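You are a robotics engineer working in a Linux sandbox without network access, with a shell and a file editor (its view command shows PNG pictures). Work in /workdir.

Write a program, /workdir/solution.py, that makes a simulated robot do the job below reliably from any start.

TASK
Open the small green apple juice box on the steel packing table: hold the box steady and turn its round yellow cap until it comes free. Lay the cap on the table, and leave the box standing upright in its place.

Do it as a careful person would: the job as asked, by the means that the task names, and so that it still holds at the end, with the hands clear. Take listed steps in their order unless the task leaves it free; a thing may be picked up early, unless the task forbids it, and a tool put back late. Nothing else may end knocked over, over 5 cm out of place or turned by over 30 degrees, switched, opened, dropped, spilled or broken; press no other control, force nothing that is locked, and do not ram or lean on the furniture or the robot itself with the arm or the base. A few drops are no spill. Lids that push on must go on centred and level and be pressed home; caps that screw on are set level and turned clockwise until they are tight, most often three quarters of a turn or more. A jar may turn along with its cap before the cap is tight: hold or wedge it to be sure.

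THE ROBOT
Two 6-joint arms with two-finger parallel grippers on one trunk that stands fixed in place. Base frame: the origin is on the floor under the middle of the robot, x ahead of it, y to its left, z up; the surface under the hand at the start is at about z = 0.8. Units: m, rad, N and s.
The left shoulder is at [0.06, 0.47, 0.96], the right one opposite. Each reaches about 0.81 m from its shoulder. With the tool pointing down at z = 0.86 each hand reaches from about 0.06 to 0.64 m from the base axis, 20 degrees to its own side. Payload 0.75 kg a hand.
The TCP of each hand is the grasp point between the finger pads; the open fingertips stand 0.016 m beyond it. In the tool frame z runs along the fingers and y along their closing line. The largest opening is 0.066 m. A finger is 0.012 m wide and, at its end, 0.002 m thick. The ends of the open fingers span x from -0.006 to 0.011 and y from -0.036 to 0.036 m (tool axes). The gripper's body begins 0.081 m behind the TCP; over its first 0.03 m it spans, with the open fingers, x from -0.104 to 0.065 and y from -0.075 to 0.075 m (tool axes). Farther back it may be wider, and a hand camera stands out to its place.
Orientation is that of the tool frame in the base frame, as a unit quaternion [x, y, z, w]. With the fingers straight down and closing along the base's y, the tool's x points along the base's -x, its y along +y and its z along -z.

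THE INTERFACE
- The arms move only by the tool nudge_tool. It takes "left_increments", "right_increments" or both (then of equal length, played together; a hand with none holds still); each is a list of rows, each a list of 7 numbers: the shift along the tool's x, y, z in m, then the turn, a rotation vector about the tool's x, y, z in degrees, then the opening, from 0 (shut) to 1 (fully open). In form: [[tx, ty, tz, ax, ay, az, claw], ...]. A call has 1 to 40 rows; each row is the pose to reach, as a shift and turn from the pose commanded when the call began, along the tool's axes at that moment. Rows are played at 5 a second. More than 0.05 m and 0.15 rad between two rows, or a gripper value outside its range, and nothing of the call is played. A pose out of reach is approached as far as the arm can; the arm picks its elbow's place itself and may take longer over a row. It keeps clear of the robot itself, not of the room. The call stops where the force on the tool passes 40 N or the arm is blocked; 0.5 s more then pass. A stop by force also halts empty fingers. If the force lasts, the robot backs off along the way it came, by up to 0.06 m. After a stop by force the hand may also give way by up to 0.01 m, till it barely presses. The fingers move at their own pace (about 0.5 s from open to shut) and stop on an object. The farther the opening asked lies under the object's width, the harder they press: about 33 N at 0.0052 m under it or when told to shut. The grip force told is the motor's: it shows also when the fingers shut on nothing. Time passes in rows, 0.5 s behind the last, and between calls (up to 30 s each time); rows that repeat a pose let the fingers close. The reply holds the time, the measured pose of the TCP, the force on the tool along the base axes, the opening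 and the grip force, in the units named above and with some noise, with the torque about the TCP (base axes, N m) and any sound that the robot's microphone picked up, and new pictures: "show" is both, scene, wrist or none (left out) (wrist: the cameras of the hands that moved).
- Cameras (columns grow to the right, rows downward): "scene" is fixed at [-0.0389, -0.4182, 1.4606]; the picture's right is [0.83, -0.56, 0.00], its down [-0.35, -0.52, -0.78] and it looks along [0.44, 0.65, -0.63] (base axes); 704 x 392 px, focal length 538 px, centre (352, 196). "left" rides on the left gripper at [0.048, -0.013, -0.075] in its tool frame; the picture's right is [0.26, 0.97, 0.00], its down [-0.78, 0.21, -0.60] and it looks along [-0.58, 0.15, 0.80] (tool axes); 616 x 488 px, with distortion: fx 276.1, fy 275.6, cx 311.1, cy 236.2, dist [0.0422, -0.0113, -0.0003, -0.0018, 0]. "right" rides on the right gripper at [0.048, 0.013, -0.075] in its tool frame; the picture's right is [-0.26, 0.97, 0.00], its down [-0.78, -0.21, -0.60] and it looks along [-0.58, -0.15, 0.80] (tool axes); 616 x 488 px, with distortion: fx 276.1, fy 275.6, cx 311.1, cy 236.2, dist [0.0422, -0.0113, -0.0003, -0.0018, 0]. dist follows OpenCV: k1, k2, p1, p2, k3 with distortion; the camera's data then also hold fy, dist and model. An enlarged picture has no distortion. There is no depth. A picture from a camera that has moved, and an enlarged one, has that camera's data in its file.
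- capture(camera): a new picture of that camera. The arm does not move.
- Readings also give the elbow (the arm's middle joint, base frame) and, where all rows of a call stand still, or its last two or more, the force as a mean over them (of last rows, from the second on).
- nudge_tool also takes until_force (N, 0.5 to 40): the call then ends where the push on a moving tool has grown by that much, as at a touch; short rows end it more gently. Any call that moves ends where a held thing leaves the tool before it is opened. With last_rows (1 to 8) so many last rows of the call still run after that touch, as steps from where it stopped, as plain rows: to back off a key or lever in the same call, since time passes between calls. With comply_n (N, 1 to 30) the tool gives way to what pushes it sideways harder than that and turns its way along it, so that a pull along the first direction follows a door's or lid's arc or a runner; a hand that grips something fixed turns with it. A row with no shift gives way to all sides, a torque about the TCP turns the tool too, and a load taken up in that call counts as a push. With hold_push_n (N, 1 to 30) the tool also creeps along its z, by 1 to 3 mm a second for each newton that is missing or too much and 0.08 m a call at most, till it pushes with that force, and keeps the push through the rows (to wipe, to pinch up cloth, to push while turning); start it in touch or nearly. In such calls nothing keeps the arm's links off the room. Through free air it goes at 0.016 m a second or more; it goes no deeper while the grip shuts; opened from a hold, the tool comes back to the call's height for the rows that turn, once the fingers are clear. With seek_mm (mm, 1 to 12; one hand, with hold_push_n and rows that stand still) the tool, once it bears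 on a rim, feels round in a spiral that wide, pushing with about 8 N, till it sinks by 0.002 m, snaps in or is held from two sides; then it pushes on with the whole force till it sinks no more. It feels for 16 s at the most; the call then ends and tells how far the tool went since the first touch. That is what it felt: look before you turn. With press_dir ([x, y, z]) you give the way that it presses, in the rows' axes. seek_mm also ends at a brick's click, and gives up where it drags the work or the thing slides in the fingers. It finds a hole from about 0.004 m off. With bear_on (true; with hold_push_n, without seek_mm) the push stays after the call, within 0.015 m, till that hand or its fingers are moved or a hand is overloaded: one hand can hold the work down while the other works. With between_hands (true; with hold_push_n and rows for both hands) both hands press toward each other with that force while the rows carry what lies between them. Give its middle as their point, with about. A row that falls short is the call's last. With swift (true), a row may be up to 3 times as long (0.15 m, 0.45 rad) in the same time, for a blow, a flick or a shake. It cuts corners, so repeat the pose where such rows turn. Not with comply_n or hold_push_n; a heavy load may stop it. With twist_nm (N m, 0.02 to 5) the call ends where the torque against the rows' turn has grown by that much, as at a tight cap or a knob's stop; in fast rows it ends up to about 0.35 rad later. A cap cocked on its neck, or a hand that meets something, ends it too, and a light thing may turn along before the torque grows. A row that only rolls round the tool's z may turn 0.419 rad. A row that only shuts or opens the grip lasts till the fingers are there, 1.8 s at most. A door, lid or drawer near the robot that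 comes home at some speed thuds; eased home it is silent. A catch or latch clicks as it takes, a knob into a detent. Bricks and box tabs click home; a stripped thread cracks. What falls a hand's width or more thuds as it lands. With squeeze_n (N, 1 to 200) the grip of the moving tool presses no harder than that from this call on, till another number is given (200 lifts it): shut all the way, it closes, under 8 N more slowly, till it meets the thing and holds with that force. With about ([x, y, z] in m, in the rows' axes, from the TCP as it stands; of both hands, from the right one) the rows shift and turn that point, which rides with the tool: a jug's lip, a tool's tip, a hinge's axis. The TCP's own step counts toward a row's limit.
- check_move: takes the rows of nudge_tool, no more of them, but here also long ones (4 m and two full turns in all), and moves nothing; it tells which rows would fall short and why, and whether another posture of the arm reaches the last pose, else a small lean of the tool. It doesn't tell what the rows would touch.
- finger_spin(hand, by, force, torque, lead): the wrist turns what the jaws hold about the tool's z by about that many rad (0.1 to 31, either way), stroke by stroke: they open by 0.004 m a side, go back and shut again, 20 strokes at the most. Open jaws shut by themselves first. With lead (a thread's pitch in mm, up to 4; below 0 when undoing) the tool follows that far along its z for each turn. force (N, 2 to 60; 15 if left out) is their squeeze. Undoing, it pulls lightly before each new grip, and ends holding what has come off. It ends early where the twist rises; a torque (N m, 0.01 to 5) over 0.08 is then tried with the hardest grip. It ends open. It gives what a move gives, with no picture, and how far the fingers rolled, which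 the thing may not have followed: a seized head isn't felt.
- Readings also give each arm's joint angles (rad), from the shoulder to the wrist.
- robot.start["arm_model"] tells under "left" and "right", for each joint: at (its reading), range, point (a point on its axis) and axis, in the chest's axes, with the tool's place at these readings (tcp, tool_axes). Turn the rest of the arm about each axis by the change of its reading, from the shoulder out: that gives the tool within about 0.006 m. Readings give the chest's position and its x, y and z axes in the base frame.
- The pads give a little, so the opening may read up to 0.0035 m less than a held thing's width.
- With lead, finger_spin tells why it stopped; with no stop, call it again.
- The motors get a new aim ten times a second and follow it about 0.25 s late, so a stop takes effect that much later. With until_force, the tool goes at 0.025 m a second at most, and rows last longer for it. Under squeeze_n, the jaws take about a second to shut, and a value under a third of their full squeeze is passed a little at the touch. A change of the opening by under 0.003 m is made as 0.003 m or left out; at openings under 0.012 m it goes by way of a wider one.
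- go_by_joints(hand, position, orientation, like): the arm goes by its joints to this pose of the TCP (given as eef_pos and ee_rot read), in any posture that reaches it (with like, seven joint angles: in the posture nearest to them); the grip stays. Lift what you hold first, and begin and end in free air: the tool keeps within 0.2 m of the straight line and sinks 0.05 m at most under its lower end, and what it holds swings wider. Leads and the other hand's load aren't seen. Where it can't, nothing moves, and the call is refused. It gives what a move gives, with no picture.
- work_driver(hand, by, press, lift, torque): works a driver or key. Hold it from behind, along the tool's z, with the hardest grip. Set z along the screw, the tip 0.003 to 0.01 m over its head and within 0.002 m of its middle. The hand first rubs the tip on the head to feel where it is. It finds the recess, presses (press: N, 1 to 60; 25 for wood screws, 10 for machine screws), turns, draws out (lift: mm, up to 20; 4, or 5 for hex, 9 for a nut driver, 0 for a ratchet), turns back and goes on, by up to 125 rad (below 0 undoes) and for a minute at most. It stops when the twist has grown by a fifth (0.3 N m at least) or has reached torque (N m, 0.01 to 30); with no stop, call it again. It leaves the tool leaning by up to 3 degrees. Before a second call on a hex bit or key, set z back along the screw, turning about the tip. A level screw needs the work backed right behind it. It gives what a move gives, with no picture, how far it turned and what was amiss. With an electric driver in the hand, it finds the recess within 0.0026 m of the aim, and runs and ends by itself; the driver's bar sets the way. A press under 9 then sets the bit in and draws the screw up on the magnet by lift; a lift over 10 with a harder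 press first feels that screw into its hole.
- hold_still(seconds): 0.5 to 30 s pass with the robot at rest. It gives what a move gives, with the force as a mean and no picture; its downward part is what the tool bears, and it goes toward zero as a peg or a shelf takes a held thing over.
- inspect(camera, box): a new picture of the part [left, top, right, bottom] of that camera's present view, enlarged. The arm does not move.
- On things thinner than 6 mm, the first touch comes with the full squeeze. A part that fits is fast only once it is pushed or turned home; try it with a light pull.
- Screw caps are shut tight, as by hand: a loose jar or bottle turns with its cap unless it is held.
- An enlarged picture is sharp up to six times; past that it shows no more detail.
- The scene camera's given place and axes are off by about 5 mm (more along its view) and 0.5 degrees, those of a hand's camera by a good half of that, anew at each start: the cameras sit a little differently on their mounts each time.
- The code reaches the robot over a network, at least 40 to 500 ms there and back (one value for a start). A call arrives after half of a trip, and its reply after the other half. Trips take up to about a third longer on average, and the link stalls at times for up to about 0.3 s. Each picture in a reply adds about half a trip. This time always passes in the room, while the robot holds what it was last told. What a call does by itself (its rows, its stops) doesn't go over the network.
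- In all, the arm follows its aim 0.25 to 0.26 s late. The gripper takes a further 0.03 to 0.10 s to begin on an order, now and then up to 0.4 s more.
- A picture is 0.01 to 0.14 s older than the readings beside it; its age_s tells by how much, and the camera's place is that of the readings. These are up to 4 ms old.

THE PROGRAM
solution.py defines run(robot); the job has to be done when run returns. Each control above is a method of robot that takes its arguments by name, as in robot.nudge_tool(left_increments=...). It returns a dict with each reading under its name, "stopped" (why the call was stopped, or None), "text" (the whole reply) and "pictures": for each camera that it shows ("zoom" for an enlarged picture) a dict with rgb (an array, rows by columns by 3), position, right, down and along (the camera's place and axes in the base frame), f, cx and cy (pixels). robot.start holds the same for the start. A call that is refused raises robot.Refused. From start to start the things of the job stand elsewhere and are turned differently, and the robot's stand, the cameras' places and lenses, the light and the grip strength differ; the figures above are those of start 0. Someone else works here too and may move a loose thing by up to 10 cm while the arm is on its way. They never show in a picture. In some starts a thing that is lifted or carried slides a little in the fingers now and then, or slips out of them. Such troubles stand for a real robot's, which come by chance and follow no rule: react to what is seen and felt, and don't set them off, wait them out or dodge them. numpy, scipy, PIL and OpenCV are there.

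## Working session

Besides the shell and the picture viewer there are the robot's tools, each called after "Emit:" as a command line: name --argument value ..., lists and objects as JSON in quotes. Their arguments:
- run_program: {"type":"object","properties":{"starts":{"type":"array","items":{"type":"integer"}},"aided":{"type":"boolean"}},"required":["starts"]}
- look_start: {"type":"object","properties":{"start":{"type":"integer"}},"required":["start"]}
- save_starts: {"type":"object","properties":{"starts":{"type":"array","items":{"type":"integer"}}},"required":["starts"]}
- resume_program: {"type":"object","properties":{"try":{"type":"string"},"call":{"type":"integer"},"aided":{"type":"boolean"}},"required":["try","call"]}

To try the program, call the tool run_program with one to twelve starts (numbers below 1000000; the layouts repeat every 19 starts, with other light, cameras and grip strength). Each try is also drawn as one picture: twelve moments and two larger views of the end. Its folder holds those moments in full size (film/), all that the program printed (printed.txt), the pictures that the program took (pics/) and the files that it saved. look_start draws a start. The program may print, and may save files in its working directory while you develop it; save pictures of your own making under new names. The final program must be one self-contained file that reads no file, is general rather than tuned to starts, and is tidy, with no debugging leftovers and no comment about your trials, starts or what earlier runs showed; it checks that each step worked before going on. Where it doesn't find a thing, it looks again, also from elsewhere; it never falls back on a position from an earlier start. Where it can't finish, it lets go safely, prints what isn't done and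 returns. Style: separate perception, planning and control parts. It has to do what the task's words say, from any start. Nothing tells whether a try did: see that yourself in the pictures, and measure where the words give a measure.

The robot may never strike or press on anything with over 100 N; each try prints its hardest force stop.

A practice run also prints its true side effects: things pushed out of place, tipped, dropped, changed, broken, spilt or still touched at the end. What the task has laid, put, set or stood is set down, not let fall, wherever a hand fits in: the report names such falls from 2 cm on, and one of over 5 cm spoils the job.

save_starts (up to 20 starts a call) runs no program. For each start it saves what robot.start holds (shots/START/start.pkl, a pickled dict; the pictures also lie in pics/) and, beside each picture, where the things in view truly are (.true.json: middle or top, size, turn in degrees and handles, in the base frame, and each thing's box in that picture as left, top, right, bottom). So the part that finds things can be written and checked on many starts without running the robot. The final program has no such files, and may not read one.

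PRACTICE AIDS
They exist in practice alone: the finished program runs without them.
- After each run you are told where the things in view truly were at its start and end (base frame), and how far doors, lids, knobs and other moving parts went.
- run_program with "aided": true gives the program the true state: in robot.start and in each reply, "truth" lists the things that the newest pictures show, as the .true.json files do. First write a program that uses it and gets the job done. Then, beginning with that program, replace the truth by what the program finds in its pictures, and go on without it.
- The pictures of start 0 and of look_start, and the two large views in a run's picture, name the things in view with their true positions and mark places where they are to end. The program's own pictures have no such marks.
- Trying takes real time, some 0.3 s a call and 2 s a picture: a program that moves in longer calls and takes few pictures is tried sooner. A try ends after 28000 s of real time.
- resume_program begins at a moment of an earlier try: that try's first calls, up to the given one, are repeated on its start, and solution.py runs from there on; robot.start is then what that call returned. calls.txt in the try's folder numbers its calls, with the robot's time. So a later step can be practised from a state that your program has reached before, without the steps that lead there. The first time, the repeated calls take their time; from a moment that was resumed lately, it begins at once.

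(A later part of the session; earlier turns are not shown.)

Emit:
run_program --starts '[2,3,4,5,7,8,9,11]' --aided true

```text
start 2: the program ran to its end; ended at 158 s after 121 calls; force stops 0; side effects: juice is still touched; juice/cap is still touched; picture: runs/009_start2/film.png
truly, at the start (base frame, m): juice box middle [0.453, 0.08, 0.859], turned -12.0 degrees; lid middle [0.453, 0.08, 0.916], turned -12.0 degrees; tare key middle [0.517, 0.22, 0.841], slid to -0.0 (shut 0.0, open 0.002); marker pen middle [0.472, 0.3, 0.809], turned -90.0 degrees; rubber stamp middle [0.51, 0.12, 0.839], turned -90.0 degrees; void slip middle [0.51, -0.12, 0.8], its own corners [[0.468, -0.06, 0.8], [0.477, -0.185, 0.8], [0.552, -0.18, 0.8], [0.543, -0.055, 0.8]], 100% lying open; packing slip middle [0.52, 0.02, 0.8], turned -90.0 degrees; label roll middle [0.58, -0.1, 0.838], turned -90.0 degrees; parcel scale middle [0.638, 0.3, 0.826], turned -90.0 degrees; long parcel carton right flap middle [0.397, 0.661, 1.049], turned to 0.0 degrees (shut 90.0, open -10.0); print key middle [0.677, 0.005, 0.89], slid to -0.0 (shut 0.0, open 0.002)
truly, at the end (base frame, m): juice box middle [0.455, 0.083, 0.859], turned -13.0 degrees; lid middle [0.431, 0.068, 0.899], turned -28.0 degrees; rubber stamp middle [0.51, 0.12, 0.839], turned -90.0 degrees; packing slip middle [0.52, 0.02, 0.8], turned -90.0 degrees; void slip middle [0.51, -0.12, 0.8], its own corners [[0.468, -0.06, 0.8], [0.477, -0.185, 0.8], [0.552, -0.18, 0.8], [0.543, -0.055, 0.8]], 100% lying open; label roll middle [0.58, -0.1, 0.838], turned -90.0 degrees; marker pen middle [0.472, 0.3, 0.809], turned -90.0 degrees; print key middle [0.677, 0.005, 0.89], slid to -0.0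 (shut 0.0, open 0.002); label printer middle [0.727, 0.04, 0.844], turned -90.0 degrees; parcel scale middle [0.638, 0.3, 0.826], turned -90.0 degrees; label roll middle [0.762, 0.04, 0.847], turned -90.0 degrees; printer lid middle [0.763, 0.04, 0.903], turned to -0.0 degrees (shut 0.0, open 100.0); ink pad middle [0.715, -0.135, 0.808], turned -90.0 degrees; nut bag middle [0.6, -0.28, 0.815]; lid middle [0.86, 0.27, 0.916], turned -82.0 degrees; juice box middle [0.86, 0.27, 0.859], turned -82.0 degrees
truly, parts that move: tare key slides from 0 (shut) to 2 (open) mm: -0 at the start, -0 to -0 on the way, -0 at the end; long parcel carton right flap turns from 90 (shut) to -10 (open) degrees: 0 at the start, 0 to 0 on the way, 0 at the end; print key slides from 0 (shut) to 2 (open) mm: -0 at the start, -0 to -0 on the way, -0 at the end; printer lid turns from 0 (shut) to 100 (open) degrees: -0 at the start, -0 to -0 on the way, -0 at the end
Not done: the cap is no longer seen on the box.

start 3: the program ran to its end; ended at 27 s after 24 calls; force stops 0; side effects: juice is still touched; picture: runs/009_start3/film.png
truly, at the start (base frame, m): juice box middle [0.424, 0.078, 0.859], turned -153.0 degrees; lid middle [0.424, 0.078, 0.916], turned -153.0 degrees; tare key middle [0.517, 0.27, 0.841], slid to -0.0 (shut 0.0, open 0.002); rubber stamp middle [0.51, 0.17, 0.839], turned -90.0 degrees; marker pen middle [0.472, 0.35, 0.809], turned -90.0 degrees; packing slip middle [0.52, 0.07, 0.8], turned -90.0 degrees; void slip middle [0.51, -0.07, 0.8], its own corners [[0.468, -0.01, 0.8], [0.477, -0.135, 0.8], [0.552, -0.13, 0.8], [0.543, -0.005, 0.8]], 100% lying open; label roll middle [0.58, -0.05, 0.838], turned -90.0 degrees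; parcel scale middle [0.638, 0.35, 0.826], turned -90.0 degrees; print key middle [0.677, 0.055, 0.89], slid to -0.0 (shut 0.0, open 0.002); nut bag middle [0.6, -0.23, 0.815]; label printer middle [0.727, 0.09, 0.844], turned -90.0 degrees
truly, at the end (base frame, m): juice box middle [0.425, 0.08, 0.859], turned -153.0 degrees; lid middle [0.425, 0.08, 0.916], turned -153.0 degrees; packing slip middle [0.52, 0.07, 0.8], turned -90.0 degrees; rubber stamp middle [0.51, 0.17, 0.839], turned -90.0 degrees; void slip middle [0.51, -0.07, 0.8], its own corners [[0.468, -0.01, 0.8], [0.477, -0.135, 0.8], [0.552, -0.13, 0.8], [0.543, -0.005, 0.8]], 100% lying open; label roll middle [0.58, -0.05, 0.838], turned -90.0 degrees; tare key middle [0.517, 0.27, 0.841], slid to -0.0 (shut 0.0, open 0.002); print key middle [0.677, 0.055, 0.89], slid to -0.0 (shut 0.0, open 0.002); marker pen middle [0.472, 0.35, 0.809], turned -90.0 degrees; label printer middle [0.727, 0.09, 0.844], turned -90.0 degrees; ink pad middle [0.715, -0.085, 0.808], turned -90.0 degrees; label roll middle [0.762, 0.09, 0.847], turned -90.0 degrees; printer lid middle [0.763, 0.09, 0.903], turned to -0.0 degrees (shut 0.0, open 100.0); parcel scale middle [0.638, 0.35, 0.826], turned -90.0 degrees; nut bag middle [0.6, -0.23, 0.815]
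truly, parts that move: tare key slides from 0 (shut) to 2 (open) mm: -0 at the start, -0 to -0 on the way, -0 at the end; print key slides from 0 (shut) to 2 (open) mm: -0 at the start, -0 to -0 on the way, -0 at the end; printer lid turns from 0 (shut) to 100 (open) degrees: -0 at the start, -0 to -0 on the way, -0 at the end
Not done: the cap was not seen from above.

start 4: the program ran to its end; ended at 219 s after 143 calls; force stops 0; side effects: juice is still touched; picture: runs/009_start4/film.png
truly, at the start (base frame, m): juice box middle [0.35, 0.116, 0.859], turned -170.0 degrees; lid middle [0.35, 0.116, 0.916], turned -170.0 degrees; packing slip middle [0.52, 0.02, 0.8], turned -90.0 degrees; marker pen middle [0.472, 0.3, 0.809], turned -90.0 degrees; void slip middle [0.51, -0.12, 0.8], its own corners [[0.468, -0.06, 0.8], [0.477, -0.185, 0.8], [0.552, -0.18, 0.8], [0.543, -0.055, 0.8]], 100% lying open; tare key middle [0.517, 0.22, 0.841], slid to -0.0 (shut 0.0, open 0.002); rubber stamp middle [0.51, 0.12, 0.839], turned -90.0 degrees; label roll middle [0.58, -0.1, 0.838], turned -90.0 degrees; print key middle [0.677, 0.005, 0.89], slid to -0.0 (shut 0.0, open 0.002); parcel scale middle [0.638, 0.3, 0.826], turned -90.0 degrees; nut bag middle [0.6, -0.28, 0.815]; label printer middle [0.727, 0.04, 0.844], turned -90.0 degrees; ink pad middle [0.715, -0.135, 0.808], turned -90.0 degrees; printer lid middle [0.763, 0.04, 0.903], turned to -0.0 degrees (shut 0.0, open 100.0); label roll middle [0.762, 0.04, 0.847], turned -90.0 degrees
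truly, at the end (base frame, m): juice box middle [0.348, 0.121, 0.86], turned -172.0 degrees; lid middle [0.346, 0.127, 0.92], turned -175.0 degrees; rubber stamp middle [0.51, 0.12, 0.839], turned -90.0 degrees; tare key middle [0.517, 0.22, 0.841], slid to -0.0 (shut 0.0, open 0.002); packing slip middle [0.52, 0.02, 0.8], turned -90.0 degrees; marker pen middle [0.472, 0.3, 0.809], turned -90.0 degrees; void slip middle [0.51, -0.12, 0.8], its own corners [[0.468, -0.06, 0.8], [0.477, -0.185, 0.8], [0.552, -0.18, 0.8], [0.543, -0.055, 0.8]], 100% lying open; label roll middle [0.58, -0.1, 0.838], turned -90.0 degrees; parcel scale middle [0.638, 0.3, 0.826], turned -90.0 degrees; print key middle [0.677, 0.005, 0.89], slid to -0.0 (shut 0.0, open 0.002); label printer middle [0.727, 0.04, 0.844], turned -90.0 degrees; printer lid middle [0.763, 0.04, 0.903], turned to -0.0 degrees (shut 0.0, open 100.0); ink pad middle [0.715, -0.135, 0.808], turned -90.0 degrees
truly, parts that move: tare key slides from 0 (shut) to 2 (open) mm: -0 at the start, -0 to -0 on the way, -0 at the end; print key slides from 0 (shut) to 2 (open) mm: -0 at the start, -0 to -0 on the way, -0 at the end; printer lid turns from 0 (shut) to 100 (open) degrees: -0 at the start, -0 to -0 on the way, -0 at the end; long parcel carton right flap turns from 90 (shut) to -10 (open) degrees: 0 at the start, 0 to 0 on the way, 0 at the end
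Not done: the cap did not come free.

start 5: the program ran to its end; ended at 232 s after 147 calls; force stops 0; side effects: juice is still touched; picture: runs/009_start5/film.png
truly, at the start (base frame, m): juice box middle [0.398, 0.092, 0.859], turned -99.0 degrees; lid middle [0.398, 0.092, 0.916], turned -99.0 degrees; void slip middle [0.51, -0.12, 0.8], its own corners [[0.468, -0.06, 0.8], [0.477, -0.185, 0.8], [0.552, -0.18, 0.8], [0.543, -0.055, 0.8]], 100% lying open; label roll middle [0.58, -0.1, 0.838], turned -90.0 degrees; packing slip middle [0.52, 0.02, 0.8], turned -90.0 degrees; rubber stamp middle [0.51, 0.12, 0.839], turned -90.0 degrees; tare key middle [0.517, 0.22, 0.841], slid to -0.0 (shut 0.0, open 0.002); marker pen middle [0.472, 0.3, 0.809], turned -90.0 degrees; print key middle [0.677, 0.005, 0.89], slid to -0.0 (shut 0.0, open 0.002); nut bag middle [0.6, -0.28, 0.815]; ink pad middle [0.715, -0.135, 0.808], turned -90.0 degrees; label printer middle [0.727, 0.04, 0.844], turned -90.0 degrees
truly, at the end (base frame, m): juice box middle [0.4, 0.094, 0.859], turned -96.0 degrees; lid middle [0.4, 0.094, 0.919], turned -110.0 degrees; rubber stamp middle [0.51, 0.12, 0.839], turned -90.0 degrees; packing slip middle [0.52, 0.02, 0.8], turned -90.0 degrees; tare key middle [0.517, 0.22, 0.841], slid to -0.0 (shut 0.0, open 0.002); marker pen middle [0.472, 0.3, 0.809], turned -90.0 degrees; void slip middle [0.51, -0.12, 0.8], its own corners [[0.468, -0.06, 0.8], [0.477, -0.185, 0.8], [0.552, -0.18, 0.8], [0.543, -0.055, 0.8]], 100% lying open; label roll middle [0.58, -0.1, 0.838], turned -90.0 degrees; label printer middle [0.727, 0.04, 0.844], turned -90.0 degrees; parcel scale middle [0.638, 0.3, 0.826], turned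 -90.0 degrees; printer lid middle [0.763, 0.04, 0.903], turned to -0.0 degrees (shut 0.0, open 100.0); ink pad middle [0.715, -0.135, 0.808], turned -90.0 degrees; nut bag middle [0.6, -0.28, 0.815]
truly, parts that move: tare key slides from 0 (shut) to 2 (open) mm: -0 at the start, -0 to -0 on the way, -0 at the end; print key slides from 0 (shut) to 2 (open) mm: -0 at the start, -0 to -0 on the way, -0 at the end; printer lid turns from 0 (shut) to 100 (open) degrees: -0 at the start, -0 to -0 on the way, -0 at the end
Not done: the cap did not come free.

start 7: the program ran to its end; ended at 93 s after 83 calls; force stops 0; side effects: juice is still touched; picture: runs/009_start7/film.png
truly, at the start (base frame, m): juice box middle [0.382, -0.19, 0.859], turned -42.0 degrees; lid middle [0.382, -0.19, 0.916], turned -42.0 degrees; rubber stamp middle [0.51, 0.07, 0.839], turned -90.0 degrees; packing slip middle [0.52, -0.03, 0.8], turned -90.0 degrees; tare key middle [0.517, 0.17, 0.841], slid to -0.0 (shut 0.0, open 0.002); void slip middle [0.51, -0.17, 0.8], its own corners [[0.468, -0.11, 0.8], [0.477, -0.235, 0.8], [0.552, -0.23, 0.8], [0.543, -0.105, 0.8]], 100% lying open; nut bag middle [0.6, -0.33, 0.815]; label roll middle [0.58, -0.15, 0.838], turned -90.0 degrees; marker pen middle [0.472, 0.25, 0.809], turned -90.0 degrees; tape gun roll middle [0.575, -0.64, 0.888], turned to -0.0 degrees (shut 0.0, open 360.0); print key middle [0.677, -0.045, 0.89], slid to -0.0 (shut 0.0, open 0.002)
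truly, at the end (base frame, m): juice box middle [0.386, -0.191, 0.859], turned -42.0 degrees; void slip middle [0.51, -0.17, 0.8], its own corners [[0.468, -0.11, 0.8], [0.477, -0.235, 0.8], [0.552, -0.23, 0.8], [0.543, -0.105, 0.8]], 100% lying open; label roll middle [0.58, -0.15, 0.838], turned -90.0 degrees; packing slip middle [0.52, -0.03, 0.8], turned -90.0 degrees; nut bag middle [0.6, -0.33, 0.815]; rubber stamp middle [0.51, 0.07, 0.839], turned -90.0 degrees; lid middle [0.221, -0.426, 0.814], turned 58.0 degrees; ink pad middle [0.715, -0.185, 0.808], turned -90.0 degrees; print key middle [0.677, -0.045, 0.89], slid to -0.0 (shut 0.0, open 0.002); label printer middle [0.727, -0.01, 0.844], turned -90.0 degrees; label roll middle [0.762, -0.01, 0.847], turned -90.0 degrees; printer lid middle [0.763, -0.01, 0.903], turned to -0.0 degrees (shut 0.0, open 100.0)
truly, parts that move: tare key slides from 0 (shut) to 2 (open) mm: -0 at the start, -0 to -0 on the way, -0 at the end; tape gun roll turns from 0 (shut) to 360 (open) degrees: -0 at the start, -0 to -0 on the way, -0 at the end; print key slides from 0 (shut) to 2 (open) mm: -0 at the start, -0 to -0 on the way, -0 at the end; tape gun roller turns from 0 (shut) to 360 (open) degrees: 0 at the start, 0 to 0 on the way, 0 at the end; sealer arm turns from -22 (shut) to 1 (open) degrees: -22 at the start, -22 to -22 on the way, -22 at the end; printer lid turns from 0 (shut) to 100 (open) degrees: -0 at the start, -0 to -0 on the way, -0 at the end
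Not done: the cap is not seen on the table.

start 8: the program ran to its end; ended at 208 s after 148 calls; force stops 0; side effects: juice is still touched; picture: runs/009_start8/film.png
truly, at the start (base frame, m): juice box middle [0.241, 0.058, 0.859], turned 73.0 degrees; lid middle [0.241, 0.058, 0.916], turned 73.0 degrees; marker pen middle [0.472, 0.35, 0.809], turned -90.0 degrees; void slip middle [0.51, -0.07, 0.8], its own corners [[0.468, -0.01, 0.8], [0.477, -0.135, 0.8], [0.552, -0.13, 0.8], [0.543, -0.005, 0.8]], 100% lying open; label roll middle [0.58, -0.05, 0.838], turned -90.0 degrees; packing slip middle [0.52, 0.07, 0.8], turned -90.0 degrees; rubber stamp middle [0.51, 0.17, 0.839], turned -90.0 degrees; parcel scale middle [0.638, 0.35, 0.826], turned -90.0 degrees; long parcel carton right flap middle [0.397, 0.711, 1.049], turned to 0.0 degrees (shut 90.0, open -10.0); nut bag middle [0.6, -0.23, 0.815]; print key middle [0.677, 0.055, 0.89], slid to -0.0 (shut 0.0, open 0.002); ink pad middle [0.715, -0.085, 0.808], turned -90.0 degrees; label printer middle [0.727, 0.09, 0.844], turned -90.0 degrees; long parcel carton front flap middle [0.279, 0.79, 1.047], turned to -10.0 degrees (shut 90.0, open -10.0)
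truly, at the end (base frame, m): juice box middle [0.242, 0.063, 0.859], turned 77.0 degrees; lid middle [0.243, 0.063, 0.919], turned 88.0 degrees; rubber stamp middle [0.51, 0.17, 0.839], turned -90.0 degrees; tare key middle [0.517, 0.27, 0.841], slid to -0.0 (shut 0.0, open 0.002); marker pen middle [0.472, 0.35, 0.809], turned -90.0 degrees
truly, parts that move: long parcel carton right flap turns from 90 (shut) to -10 (open) degrees: 0 at the start, 0 to 0 on the way, 0 at the end; print key slides from 0 (shut) to 2 (open) mm: -0 at the start, -0 to -0 on the way, -0 at the end; long parcel carton front flap turns from 90 (shut) to -10 (open) degrees: -10 at the start, -10 to -10 on the way, -10 at the end; tare key slides from 0 (shut) to 2 (open) mm: -0 at the start, -0 to -0 on the way, -0 at the end; long parcel carton back flap turns from 90 (shut) to -10 (open) degrees: -7 at the start, -7 to -7 on the way, -7 at the end
Not done: the cap did not come free.

start 9: the program ran to its end; ended at 87 s after 77 calls; force stops 0; side effects: none; picture: runs/009_start9/film.png
truly, at the start (base frame, m): juice box middle [0.371, -0.053, 0.859], turned 110.0 degrees; lid middle [0.371, -0.053, 0.916], turned 110.0 degrees; rubber stamp middle [0.51, 0.17, 0.839], turned -90.0 degrees; packing slip middle [0.52, 0.07, 0.8], turned -90.0 degrees; void slip middle [0.51, -0.07, 0.8], its own corners [[0.468, -0.01, 0.8], [0.477, -0.135, 0.8], [0.552, -0.13, 0.8], [0.543, -0.005, 0.8]], 100% lying open; tare key middle [0.517, 0.27, 0.841], slid to -0.0 (shut 0.0, open 0.002); label roll middle [0.58, -0.05, 0.838], turned -90.0 degrees; print key middle [0.677, 0.055, 0.89], slid to -0.0 (shut 0.0, open 0.002); marker pen middle [0.472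, 0.35, 0.809], turned -90.0 degrees; label printer middle [0.727, 0.09, 0.844], turned -90.0 degrees; printer lid middle [0.763, 0.09, 0.903], turned to -0.0 degrees (shut 0.0, open 100.0); ink pad middle [0.715, -0.085, 0.808], turned -90.0 degrees; nut bag middle [0.6, -0.23, 0.815]; label roll middle [0.762, 0.09, 0.847], turned -90.0 degrees; parcel scale middle [0.638, 0.35, 0.826], turned -90.0 degrees
truly, at the end (base frame, m): juice box middle [0.375, -0.055, 0.859], turned 108.0 degrees; lid middle [0.374, -0.197, 0.805], turned -64.0 degrees; void slip middle [0.51, -0.07, 0.8], its own corners [[0.468, -0.01, 0.8], [0.477, -0.135, 0.8], [0.552, -0.13, 0.8], [0.543, -0.005, 0.8]], 100% lying open; packing slip middle [0.52, 0.07, 0.8], turned -90.0 degrees; rubber stamp middle [0.51, 0.17, 0.839], turned -90.0 degrees; nut bag middle [0.6, -0.23, 0.815]; label roll middle [0.58, -0.05, 0.838], turned -90.0 degrees; tare key middle [0.517, 0.27, 0.841], slid to -0.0 (shut 0.0, open 0.002); marker pen middle [0.472, 0.35, 0.809], turned -90.0 degrees; ink pad middle [0.715, -0.085, 0.808], turned -90.0 degrees; tape gun roller middle [0.518, -0.54, 0.812], turned to 0.0 degrees (shut 0.0, open 360.0); label printer middle [0.727, 0.09, 0.844], turned -90.0 degrees; tape gun roll middle [0.575, -0.54, 0.888], turned to -0.0 degrees (shut 0.0, open 360.0); sealer arm middle [0.78, -0.328, 0.917], turned to -22.0 degrees (shut -22.0, open 1.0); parcel scale middle [0.638, 0.35, 0.826], turned -90.0 degrees; sealer timer dial middle [0.731, -0.435, 0.813], turned to 30.0 degrees (shut -90.0, open 90.0)
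truly, parts that move: tare key slides from 0 (shut) to 2 (open) mm: -0 at the start, -0 to -0 on the way, -0 at the end; print key slides from 0 (shut) to 2 (open) mm: -0 at the start, -0 to -0 on the way, -0 at the end; printer lid turns from 0 (shut) to 100 (open) degrees: -0 at the start, -0 to -0 on the way, -0 at the end; tape gun roller turns from 0 (shut) to 360 (open) degrees: 0 at the start, 0 to 0 on the way, 0 at the end; tape gun roll turns from 0 (shut) to 360 (open) degrees: -0 at the start, -0 to -0 on the way, -0 at the end; sealer arm turns from -22 (shut) to 1 (open) degrees: -22 at the start, -22 to -22 on the way, -22 at the end; sealer timer dial turns from -90 (shut) to 90 (open) degrees: 30 at the start, 30 to 30 on the way, 30 at the end
Done: the box stands open in its place and its cap lies on the table.

start 11: the program ran to its end; ended at 104 s after 85 calls; force stops 0; side effects: juice is still touched; picture: runs/009_start11/film.png
truly, at the start (base frame, m): juice box middle [0.429, -0.131, 0.859], turned -52.0 degrees; lid middle [0.429, -0.131, 0.916], turned -52.0 degrees; rubber stamp middle [0.51, 0.07, 0.839], turned -90.0 degrees; packing slip middle [0.52, -0.03, 0.8], turned -90.0 degrees; tare key middle [0.517, 0.17, 0.841], slid to -0.0 (shut 0.0, open 0.002); nut bag middle [0.6, -0.33, 0.815]; void slip middle [0.51, -0.17, 0.8], its own corners [[0.468, -0.11, 0.8], [0.477, -0.235, 0.8], [0.552, -0.23, 0.8], [0.543, -0.105, 0.8]], 100% lying open; label roll middle [0.58, -0.15, 0.838], turned -90.0 degrees; marker pen middle [0.472, 0.25, 0.809], turned -90.0 degrees; print key middle [0.677, -0.045, 0.89], slid to -0.0 (shut 0.0, open 0.002); tape gun roll middle [0.575, -0.64, 0.888], turned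 to -0.0 degrees (shut 0.0, open 360.0); sealer arm middle [0.78, -0.428, 0.917], turned to -22.0 degrees (shut -22.0, open 1.0); tape gun roller middle [0.518, -0.64, 0.812], turned to 0.0 degrees (shut 0.0, open 360.0); ink pad middle [0.715, -0.185, 0.808], turned -90.0 degrees; label printer middle [0.727, -0.01, 0.844], turned -90.0 degrees; parcel scale middle [0.638, 0.25, 0.826], turned -90.0 degrees
truly, at the end (base frame, m): juice box middle [0.433, -0.132, 0.859], turned -54.0 degrees; void slip middle [0.51, -0.17, 0.8], its own corners [[0.468, -0.11, 0.8], [0.477, -0.235, 0.8], [0.552, -0.23, 0.8], [0.543, -0.105, 0.8]], 100% lying open; packing slip middle [0.52, -0.03, 0.8], turned -90.0 degrees; label roll middle [0.58, -0.15, 0.838], turned -90.0 degrees; lid middle [0.357, -0.312, 0.805], turned -128.0 degrees; rubber stamp middle [0.51, 0.07, 0.839], turned -90.0 degrees; print key middle [0.677, -0.045, 0.89], slid to -0.0 (shut 0.0, open 0.002); nut bag middle [0.6, -0.33, 0.815]; ink pad middle [0.715, -0.185, 0.808], turned -90.0 degrees; label printer middle [0.727, -0.01, 0.844], turned -90.0 degrees; tare key middle [0.517, 0.17, 0.841], slid to -0.0 (shut 0.0, open 0.002); label roll middle [0.762, -0.01, 0.847], turned -90.0 degrees; printer lid middle [0.763, -0.01, 0.903], turned to -0.0 degrees (shut 0.0, open 100.0); marker pen middle [0.472, 0.25, 0.809], turned -90.0 degrees; parcel scale middle [0.638, 0.25, 0.826], turned -90.0 degrees
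truly, parts that move: tare key slides from 0 (shut) to 2 (open) mm: -0 at the start, -0 to -0 on the way, -0 at the end; print key slides from 0 (shut) to 2 (open) mm: -0 at the start, -0 to -0 on the way, -0 at the end; tape gun roll turns from 0 (shut) to 360 (open) degrees: -0 at the start, -0 to -0 on the way, -0 at the end; sealer arm turns from -22 (shut) to 1 (open) degrees: -22 at the start, -22 to -22 on the way, -22 at the end; tape gun roller turns from 0 (shut) to 360 (open) degrees: 0 at the start, 0 to 0 on the way, 0 at the end; printer lid turns from 0 (shut) to 100 (open) degrees: -0 at the start, -0 to -0 on the way, -0 at the end
Not done: the cap is not seen on the table.
```

```bash
cd /workdir; ls dev runs | head -80; wc -l dev/*.py solution.py; cat dev/a_head.py dev/b_see.py
```

```text
dev:
a_head.py
b_see.py
build.py
c_eyes.py
d_plan.py
data.py
dbg.py
e_arm.py
f_job.py
fit0.py
kin.py
m1.py
m2.py
mont.py
p1.py
p2.py
p3.py
probe_lib.py
t_col.py
t_fing.py
t_fit.py
t_fric.py
t_reach.py
t_see.py
t_servo.py
t_shape.py
t_shape2.py
t_shape3.py
t_stiff.py

runs:
002_start0
003_start1
003_start10
003_start13
003_start2
003_start6
003_start7
004_start0
004_start12
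005_start0
006_start0
007_start0
008_start0
008_start1
008_start2
008_start6
009_start11
009_start2
009_start3
009_start4
009_start5
009_start7
009_start8
009_start9
    93 dev/a_head.py
   379 dev/b_see.py
    10 dev/build.py
    82 dev/c_eyes.py
   160 dev/d_plan.py
    10 dev/data.py
    53 dev/dbg.py
   155 dev/e_arm.py
   195 dev/f_job.py
   143 dev/fit0.py
    25 dev/kin.py
    41 dev/m1.py
    45 dev/m2.py
    12 dev/mont.py
    27 dev/p1.py
    30 dev/p2.py
    43 dev/p3.py
    49 dev/probe_lib.py
    17 dev/t_col.py
    51 dev/t_fing.py
    14 dev/t_fit.py
    14 dev/t_fric.py
    19 dev/t_reach.py
    27 dev/t_see.py
    27 dev/t_servo.py
    44 dev/t_shape.py
    48 dev/t_shape2.py
    45 dev/t_shape3.py
    17 dev/t_stiff.py
  1125 solution.py
  3000 total
"""Open the green apple juice box.

One hand holds the box by its sides while the other unscrews the cap from above and lays it on the
table. The arms' readings are only roughly true, so each hand steers by what its own camera sees.
"""

from dataclasses import dataclass, replace

import cv2
import numpy as np
from scipy.ndimage import map_coordinates
from scipy.spatial.transform import Rotation

SIDES = ("left", "right")
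UP = np.array([0.0, 0.0, 1.0])
TABLE_Z = 0.80

FULL_OPENING = 0.066
FINGERTIP = 0.016

BOX_HALF = np.array([0.024, 0.019])
BOX_HEIGHT = 0.1053
CAP_RADIUS = 0.0136
CAP_BOTTOM = 0.110
CAP_TOP = 0.121


class Unfinished(Exception):
    """A step could not be done."""


def unit(vector):
    return vector / np.linalg.norm(vector)


def turn(rotation_vector):
    return Rotation.from_rotvec(rotation_vector).as_matrix()


def turn_of(matrix):
    return Rotation.from_matrix(matrix).as_rotvec()


def wrapped(angle, period=2 * np.pi):
    return (angle + period / 2) % period - period / 2


def bearing(vector):
    return np.arctan2(vector[1], vector[0])


def level(angle):
    """The horizontal unit vector with this bearing."""
    return np.array([np.cos(angle), np.sin(angle), 0.0])


@dataclass(frozen=True)
class Pose:
    """A position, and axes as the columns of a matrix, in the base frame."""

    position: np.ndarray
    axes: np.ndarray

    def at(self, local):
        return self.position + np.asarray(local) @ self.axes.T

    def local(self, point):
        return (np.asarray(point) - self.position) @ self.axes

    def shifted(self, shift):
        return Pose(self.position + shift, self.axes)

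    def moved(self, twist, pivot=(0.0, 0.0, 0.0)):
        """Shifted by twist[:3] and turned by twist[3:] about a point given in its own axes."""
        axes = turn(twist[3:]) @ self.axes
        return Pose(self.at(pivot) + twist[:3] - axes @ pivot, axes)

    def twist_to(self, other):
        return np.r_[other.position - self.position, turn_of(other.axes @ self.axes.T)]

    def carries(self, inner):
        """The base-frame pose of something given in this pose's axes."""
        return Pose(self.at(inner.position), self.axes @ inner.axes)

    def sees(self, other):
        """Another pose, expressed in this pose's axes."""
        return Pose(self.local(other.position), self.axes.T @ other.axes)


def upright(position, yaw):
    return Pose(np.asarray(position, float), turn(yaw * UP))


# ----------------------------------------------------------------------------------------------
# Perception
# ----------------------------------------------------------------------------------------------

GREEN, YELLOW, RED, PLAIN = (255, 0, 0), (0, 255, 0), (0, 0, 220), (0, 0, 0)
EDGE_GREEN, LETTERED_YELLOW = (160, 0, 0), (0, 50, 0)
BOX_MIDDLE = np.array([0.0, 0.0, 0.08])


def ramp(value, zero, one):
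    return np.clip((value - zero) / (one - zero), 0, 1)


def colour_classes(rgb):
    """How green, how yellow and how red each pixel is, from 0 to 1."""
    r, g, b = np.moveaxis(rgb.astype(np.float32) + 6, 2, 0)
    hue, strength = (g - b) / np.maximum(r - b, 1), (r - b) / r
    green = ramp((g - np.maximum(r, b)) / g, 0.08, 0.28)
    yellow = ramp(strength, 0.25, 0.5) * ramp(hue, 0.58, 0.70) * ramp(hue, 1.3, 1.1)
    red = ramp(strength, 0.2, 0.4) * ramp(hue, 0.4, 0.2)
    return np.dstack([green, yellow, red]).astype(np.float32)


def blurred(image, sigma):
    return cv2.GaussianBlur(image, (0, 0), sigma)


def ring(radius, z):
    angles = np.linspace(0, 2 * np.pi, 40, endpoint=False)
    return np.column_stack([radius * np.cos(angles), radius * np.sin(angles), np.full(40, z)])


def rectangle(half_x, half_y, z):
    return np.array([[half_x, half_y, z], [-half_x, half_y, z], [-half_x, -half_y, z], [half_x, -half_y, z]])


CAP_SOLID = np.vstack([ring(CAP_RADIUS, CAP_BOTTOM), ring(0.013, 0.1192), ring(0.0115, CAP_TOP)])


@dataclass(frozen=True)
class Camera:
    """A picture with its camera's pose and lens, and the solids known to block its view."""

    rgb: np.ndarray
    pose: Pose
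    focal: np.ndarray
    centre: np.ndarray
    distortion: np.ndarray
    blockers: tuple = ()

    @staticmethod
    def of(picture):
        axes = np.column_stack([picture["right"], picture["down"], picture["along"]])
        return Camera(
            picture["rgb"],
            Pose(np.array(picture["position"], float), turn(turn_of(axes))),
            np.array([picture["f"], picture.get("fy", picture["f"])]),
            np.array([picture["cx"], picture["cy"]]) - 0.5,
            np.array(picture.get("dist", np.zeros(5)), float),
        )

    @property
    def size(self):
        return np.array(self.rgb.shape[1::-1])

    def project(self, points):
        local = self.pose.local(points)
        x, y = np.moveaxis(local[..., :2] / np.maximum(local[..., 2:], 1e-3), -1, 0)
        k1, k2, p1, p2 = self.distortion[:4]
        r2 = np.minimum(x * x + y * y, 2.5)
        gain = 1 + k1 * r2 + k2 * r2 * r2
        u = x * gain + 2 * p1 * x * y + p2 * (r2 + 2 * x * x)
        v = y * gain + 2 * p2 * x * y + p1 * (r2 + 2 * y * y)
        return np.stack([u, v], -1) * self.focal + self.centre

    def at_height(self, pixel, z):
        """Where a pixel's ray meets a level plane, or None."""
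        ideal = ((np.asarray(pixel, float) - self.centre) / self.focal).reshape(1, 1, 2)
        ray = self.pose.axes @ np.r_[cv2.undistortPoints(ideal, np.eye(3), self.distortion).ravel(), 1.0]
        if ray[2] > -0.05 or self.pose.position[2] < z:
            return None
        return self.pose.position + ray * (z - self.pose.position[2]) / ray[2]

    def outline(self, solids):
        """A mask of the pixels that these convex solids cover."""
        mask = np.zeros(self.rgb.shape[:2], np.uint8)
        for solid in solids:
            cv2.fillPoly(mask, [cv2.convexHull(self.project(solid).clip(-1e4, 1e4).astype(np.int32))], 1)
        return mask

    def sample(self, image, points):
        """The image's values at a grid of points, and which of the points are in the picture."""
        pixels = self.project(points).clip(-1e4, 1e4).astype(np.float32)
        inside = np.all((pixels >= 0) & (pixels <= self.size - 1), axis=-1)
        return cv2.remap(image, pixels, None, cv2.INTER_LINEAR), inside


class BoxModel:
    """The juice box as flat coloured patches; origin under its middle, x along its wide faces."""

    def __init__(self, capped=True, cap_lift=0.0):
        self.top = np.vstack([rectangle(0.0221, 0.0169, z) for z in (BOX_HEIGHT, BOX_HEIGHT - 0.001)])
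        self.ears = [
            np.array([[x, -0.016, BOX_HEIGHT], [x, 0.016, BOX_HEIGHT], [x, 0, BOX_HEIGHT - 0.0155]])
            for x in (0.0235, -0.0235)
        ]
        self.collar = ring(0.0163, 0.1065)
        if capped:
            self.spout = CAP_SOLID + cap_lift * UP, YELLOW
        else:
            self.spout = np.vstack([ring(0.011, 0.1065), ring(0.011, 0.118)]), PLAIN
        heights = np.linspace(0.0024, BOX_HEIGHT, 9)
        self.body = np.vstack([self._wall(k, u, heights) for k in range(4) for u in (-1, -0.5, 0, 0.5)])
        self.faces = [(level(k * np.pi / 2), self._wall(k, 0, BOX_HEIGHT / 2), self._print(k)) for k in range(4)]

    @staticmethod
    def _wall(face, across, z):
        """Points on one of the four slightly bulging walls; across runs from -1 to 1."""
        across, z = np.broadcast_arrays(np.asarray(across, float), np.asarray(z, float))
        swell = np.abs(np.sin(np.pi * z / BOX_HEIGHT)) ** 0.7
        half_x, half_y, pillow = 0.0207 + 0.0018 * swell, 0.0155, swell * (1 - across**2)
        if face % 2:
            points = np.stack([-across * half_x, half_y + 0.0021 * pillow, z], -1)
        else:
            points = np.stack([half_x + 0.0003 * pillow, across * half_y, z], -1)
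        return points * ([1, 1, 1] if face < 2 else [-1, -1, 1])

    def _band(self, face, half, low, high):
        z, across = np.linspace(low, high, 9), np.linspace(-half, half, 5)[1:-1]
        edges = (-half, z), (across, high), (half, z[::-1]), (across[::-1], low)
        return np.vstack([self._wall(face, *edge) for edge in edges])

    def _print(self, face):
        ground = self._band(face, 1, 0.0024, BOX_HEIGHT), GREEN
        if face % 2 == 0:
            return [ground, (self._band(face, 0.985, 0.004, 0.0969), PLAIN)]
        apple = ring(1, 0)
        return [
            ground,
            (self._band(face, 0.99, 0.0473, 0.0782), YELLOW),
            (self._band(face, 0.88, 0.0585, 0.0692), LETTERED_YELLOW),
            (self._wall(face, 0.76 * apple[:, 0], 0.0237 + 0.0188 * apple[:, 1]), RED),
        ]

    def layers(self, eye):
        """(points, colour, washed out by glare at a grazing view) from back to front."""
        lid = [(self.top, GREEN, False), (self.collar, PLAIN, False), (*self.spout, False)]
        height = eye[2] - BOX_HEIGHT
        layers = [] if height > 0 else lid[::-1]
        layers.append((self.body, EDGE_GREEN, height > 1.5 * np.hypot(*eye[:2])))
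        layers += [(ear, GREEN, False) for ear in self.ears]
        for normal, middle, patches in self.faces:
            facing = normal @ unit(eye - middle)
            if facing > 0:
                layers += [(points, colour, facing < 0.3) for points, colour in patches]
        layers += [(ear, GREEN, False) for ear in self.ears if (eye[0] - ear[0, 0]) * ear[0, 0] > 0]
        return layers + lid if height > 0 else layers


CAPPED_BOX, OPEN_BOX = BoxModel(True), BoxModel(False)


class Window:
    """An undistorted cut-out of a picture round a box pose, in which drawings of the box are compared."""

    def __init__(self, camera, box, pixels, margin):
        eye = camera.pose.position
        corners = box.at(np.vstack([rectangle(*BOX_HALF, 0), rectangle(*BOX_HALF, CAP_TOP)]))
        along = unit(box.at(BOX_MIDDLE) - eye)
        right = unit(np.cross(along, box.axes[:, 2]))
        self.pose = Pose(eye, np.column_stack([right, np.cross(along, right), along]))
        flat = self._flat(corners).clip(-1.5, 1.5)
        span = np.sqrt(np.prod(np.ptp(flat, axis=0)))
        low, high = flat.min(0) - margin * span, flat.max(0) + margin * span
        self.focal = pixels / np.sqrt(np.prod(high - low))
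        self.size = 4 * np.ceil((high - low) * self.focal / 4).astype(int)
        self.low = low
        grid = np.dstack(np.meshgrid(*(np.arange(2 * n) + 0.5 for n in self.size))) / (2 * self.focal) + low
        self.rgb, inside = camera.sample(
            blurred(camera.rgb, 0.6), self.pose.at(np.dstack([grid, np.ones(grid.shape[:2])]))
        )
        self.colours = colour_classes(self.rgb)
        hidden = self._paint([(solid, (255, 0, 0)) for solid in camera.blockers], 2, 1)[..., 0]
        self.visible = inside * (1 - hidden)

    def _flat(self, points):
        local = self.pose.local(points)
        return local[:, :2] / np.maximum(local[:, 2:], 0.005)

    def _shrunk(self, image, scale):
        return cv2.resize(image, [int(n * scale) for n in self.size], interpolation=cv2.INTER_AREA)

    def _paint(self, solids, scale, fine=4):
        width, height = (self.size * scale * fine).astype(int)
        canvas = np.zeros((height, width, 3), np.uint8)
        for points, colour in solids:
            pixels = (self._flat(points) - self.low) * self.focal * scale * fine - 0.5
            cv2.fillPoly(canvas, [cv2.convexHull(np.round(16 * pixels).astype(np.int32))], colour, shift=4)
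        return self._shrunk(canvas, scale).astype(np.float32) / 255

    def seen(self, scale):
        return self._shrunk(self.colours, scale)

    def drawn(self, model, box, scale):
        layers = model.layers(box.local(self.pose.position))
        return self._paint([(box.at(points), colour) for points, colour, _ in layers], scale)

    def in_view(self, scale):
        return self._shrunk(self.visible, scale)

    def unglared(self, model, box, scale):
        layers = model.layers(box.local(self.pose.position))
        glare = self._paint([(box.at(points), (255 * int(washed), 0, 0)) for points, _, washed in layers], scale)
        return 1 - cv2.dilate(glare[..., 0], np.ones((3, 3)))

    def weights(self, model, box, scale):
        return (self.in_view(scale) * self.unglared(model, box, scale))[..., None]

    def pixel_size(self, box, scale):
        return self.pose.local(box.at(BOX_MIDDLE))[2] / (self.focal * scale)

    def yellow_share(self, solid):
        """Which share of a solid's visible outline is yellow, and which share of it is visible."""
        region = self._paint([(solid, (255, 0, 0))], 1)[..., 0]
        shown = region * self.in_view(1)
        return (shown * self.seen(1)[..., 1]).sum() / (shown.sum() + 1e-6), shown.sum() / (region.sum() + 1e-6)


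@dataclass(frozen=True)
class Sighting:
    """A fitted box pose; match is 1 where drawing and picture agree fully, 0 where not at all."""

    pose: Pose
    match: float
    window: Window

    @property
    def good(self):
        return self.match > 0.7


def best_placement(camera, model, guesses, margin):
    """The guess, slid sideways in the picture, whose drawing covers the seen colours best."""
    window = Window(camera, guesses[0], 110 * (1 + margin), margin)
    in_view = window.in_view(0.5)
    seen = blurred(window.seen(0.5) * in_view[..., None], 1.2)
    scored = []
    for guess in guesses:
        drawn = window.drawn(model, guess, 0.5) * window.unglared(model, guess, 0.5)[..., None]
        drawn = blurred(drawn, 1.2)
        x, y, width, height = cv2.boundingRect((drawn.max(2) > 0.02).astype(np.uint8))
        if width == 0:
            continue
        drawn = drawn[y : y + height, x : x + width]
        gain = 2.5 * cv2.matchTemplate(seen, drawn, cv2.TM_CCORR)
        gain -= cv2.matchTemplate(in_view, (drawn**2).sum(2), cv2.TM_CCORR)
        _, score, _, corner = cv2.minMaxLoc(gain)
        shift = window.pose.axes[:, :2] @ np.subtract(corner, (x, y)) * window.pixel_size(guess, 0.5)
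        scored.append((score, guess.shifted(shift)))
    return max(scored, key=lambda item: item[0])[1] if scored else guesses[0]


def fit_box(camera, model, box, expected, spread):
    """Refine a box pose, coarse to fine; spread tells how far it may stray from the expected one."""
    for margin, scale in ((0.3, 0.25), (0.2, 0.5), (0.15, 1.0)):
        window = Window(camera, box, 160, margin)
        seen, weights = window.seen(scale), window.weights(model, box, scale)
        steps = 0.7 * window.pixel_size(box, scale) * np.array([1, 1, 1, 25, 25, 40])

        def misfit(pose):
            return blurred((window.drawn(model, pose, scale) - seen) * weights, 1.0).ravel()

        for _ in range(8):
            error = misfit(box)
            slopes = np.column_stack(
                [misfit(box.moved(d, BOX_MIDDLE)) - misfit(box.moved(-d, BOX_MIDDLE)) for d in np.diag(steps)]
            ) / (2 * steps)
            trusted = slopes / (1 + (error[:, None] / 0.5) ** 2)
            stray = expected.twist_to(box)
            stray[:3] = box.at(BOX_MIDDLE) - expected.at(BOX_MIDDLE)
            normal = trusted.T @ slopes + np.diag(spread**-2.0 + 0.003 / steps**2)
            change = -np.linalg.solve(normal, trusted.T @ error + stray / spread**2)
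            change /= max(1.0, np.abs(change / steps).max() / 8)
            box = box.moved(change, BOX_MIDDLE)
            if np.abs(change / steps).max() < 0.1:
                break
    whole = blurred(window.drawn(model, box, 1) * window.unglared(model, box, 1)[..., None], 1.5)
    drawn, seen = blurred(window.drawn(model, box, 1) * weights, 1.5), blurred(seen * weights, 1.5)
    seen *= cv2.dilate((whole.max(2) > 0.02).astype(np.uint8), np.ones((9, 9)))[..., None]
    match = (drawn * seen).sum() / np.sqrt((drawn**2).sum() * (seen**2).sum() + 1e-6)
    shown = drawn.sum() / (whole.sum() + 1e-6)
    return Sighting(box, float(match * min(1.0, shown / 0.5)), window)


def box_candidates(camera):
    """Places on the table under green patches that have yellow close by, the likeliest first."""
    colours = colour_classes(blurred(camera.rgb, 0.7))
    painted = ((colours[..., 0] > 0.5) | (colours[..., 1] > 0.7)).astype(np.uint8)
    count, labels, _, middles = cv2.connectedComponentsWithStats(cv2.dilate(painted, np.ones((7, 7))))
    green, yellow = (np.bincount(labels.ravel(), colours[..., k].ravel(), count) for k in (0, 1))
    places = []
    for k in 1 + np.argsort(-(green * yellow)[1:]):
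        point = camera.at_height(middles[k], TABLE_Z + BOX_MIDDLE[2])
        if green[k] > 12 and point is not None and 0.1 < point[0] < 0.75 and abs(point[1]) < 0.6:
            places.append(point - BOX_MIDDLE)
    return places[:3]


def loose_caps(camera, table_z, ignored):
    """The places on the table of yellow patches that have the cap's size, apart from some solids."""
    yellow = colour_classes(blurred(camera.rgb, 0.7))[..., 1] * (1 - camera.outline(ignored))
    count, labels, _, middles = cv2.connectedComponentsWithStats((yellow > 0.5).astype(np.uint8))
    areas, places = np.bincount(labels.ravel(), yellow.ravel(), count), []
    for area, middle in zip(areas[1:], middles[1:]):
        point = camera.at_height(middle, table_z + (CAP_TOP - CAP_BOTTOM) / 2)
        if area > 10 and point is not None and 0.1 < point[0] < 0.7 and abs(point[1]) < 0.6:
            place = np.r_[point[:2], table_z]
            if 0.45 < area / max(camera.outline([CAP_SOLID - CAP_BOTTOM * UP + place]).sum(), 1) < 1.6:
                places.append(place)
    return places


def clutter(camera, place, radius=0.045):
    """How unlike bare steel the table looks round a place: about 0 where it is bare, 1 and more where not."""
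    line = np.arange(-radius, radius, 0.0015)
    offsets = np.dstack([*np.meshgrid(line, line), np.zeros((len(line), len(line)))])
    patch, inside = camera.sample(blurred(camera.rgb.astype(np.float32), 0.8), place + offsets)
    hidden, _ = camera.sample(cv2.dilate(camera.outline(camera.blockers), np.ones((15, 15))), place + offsets)
    near = np.linalg.norm(offsets, axis=2) < radius
    shown = near & (cv2.erode((inside & (hidden == 0)).astype(np.uint8), np.ones((9, 9))) > 0)
    if shown.sum() < 0.2 * near.sum():
        return 1.0
    light = np.log(patch + 25)
    edges = np.abs(blurred(light, 0.8) - blurred(light, 1.8)).max(2)
    return np.percentile(edges[shown], 98) / 0.05 + 0.7 * (1 - shown.sum() / near.sum())


def fingertip_outline(opening):
    """Points along the outline of both fingertips as a hand camera sees it, with their directions."""
    points, directions = [], []
    for side in (1, -1):
        heel = np.array([-0.0018, side * opening / 2, FINGERTIP])
        toe = np.array([0.008, side * opening / 2, FINGERTIP])
        back = toe + [0, side * 0.0016, 0]
        edges = (heel + [-0.0043, 0, -0.025], heel), (heel, toe), (back, back + [0.004, side * 0.009, -0.02])
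        for first, last in edges:
            points.append(first + np.linspace(0.08, 0.92, 12)[:, None] * (last - first))
            directions.append(np.tile(side * (last - first), (12, 1)))
    return np.vstack(points), np.vstack(directions)


def finger_solids(opening):
    """Generous hulls of the two fingers, in tool axes."""
    sections = (FINGERTIP + 0.001, -0.003, 0.009, 0.003), (-0.04, -0.013, 0.021, 0.028)
    return [
        np.array([[x, side * (opening / 2 + y), z] for z, *xs, thick in sections for x in xs for y in (-0.001, thick)])
        for side in (1, -1)
    ]


def mount_error(camera, opening):
    """How far a hand camera (posed in tool axes) sits from its stated place, and how sure that is."""
    points, directions = fingertip_outline(opening)
    tangents = camera.project(points + 0.01 * directions) - camera.project(points)
    outward = (tangents / np.linalg.norm(tangents, axis=1, keepdims=True))[:, ::-1] * [1, -1]
    light = np.log(blurred(camera.rgb.astype(np.float32).mean(2), 0.8) + 15)
    error = np.zeros(3)
    for span, count, width in ((0.01, 21, 2.5), (0.0015, 11, 1.2), (0.0004, 9, 1.2)):
        line = np.linspace(-span, span, count)
        trials = error + np.stack(np.meshgrid(line, line, line), -1).reshape(-1, 3)
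        pixels = camera.project(points - trials[:, None])
        outer, inner = (
            map_coordinates(light, (pixels + way * width * outward).T[::-1], order=1, mode="nearest") for way in (1, -1)
        )
        contrast = np.tanh((outer - inner) / 0.6).mean(0)
        error = trials[contrast.argmax()]
    return error, contrast.max()
```

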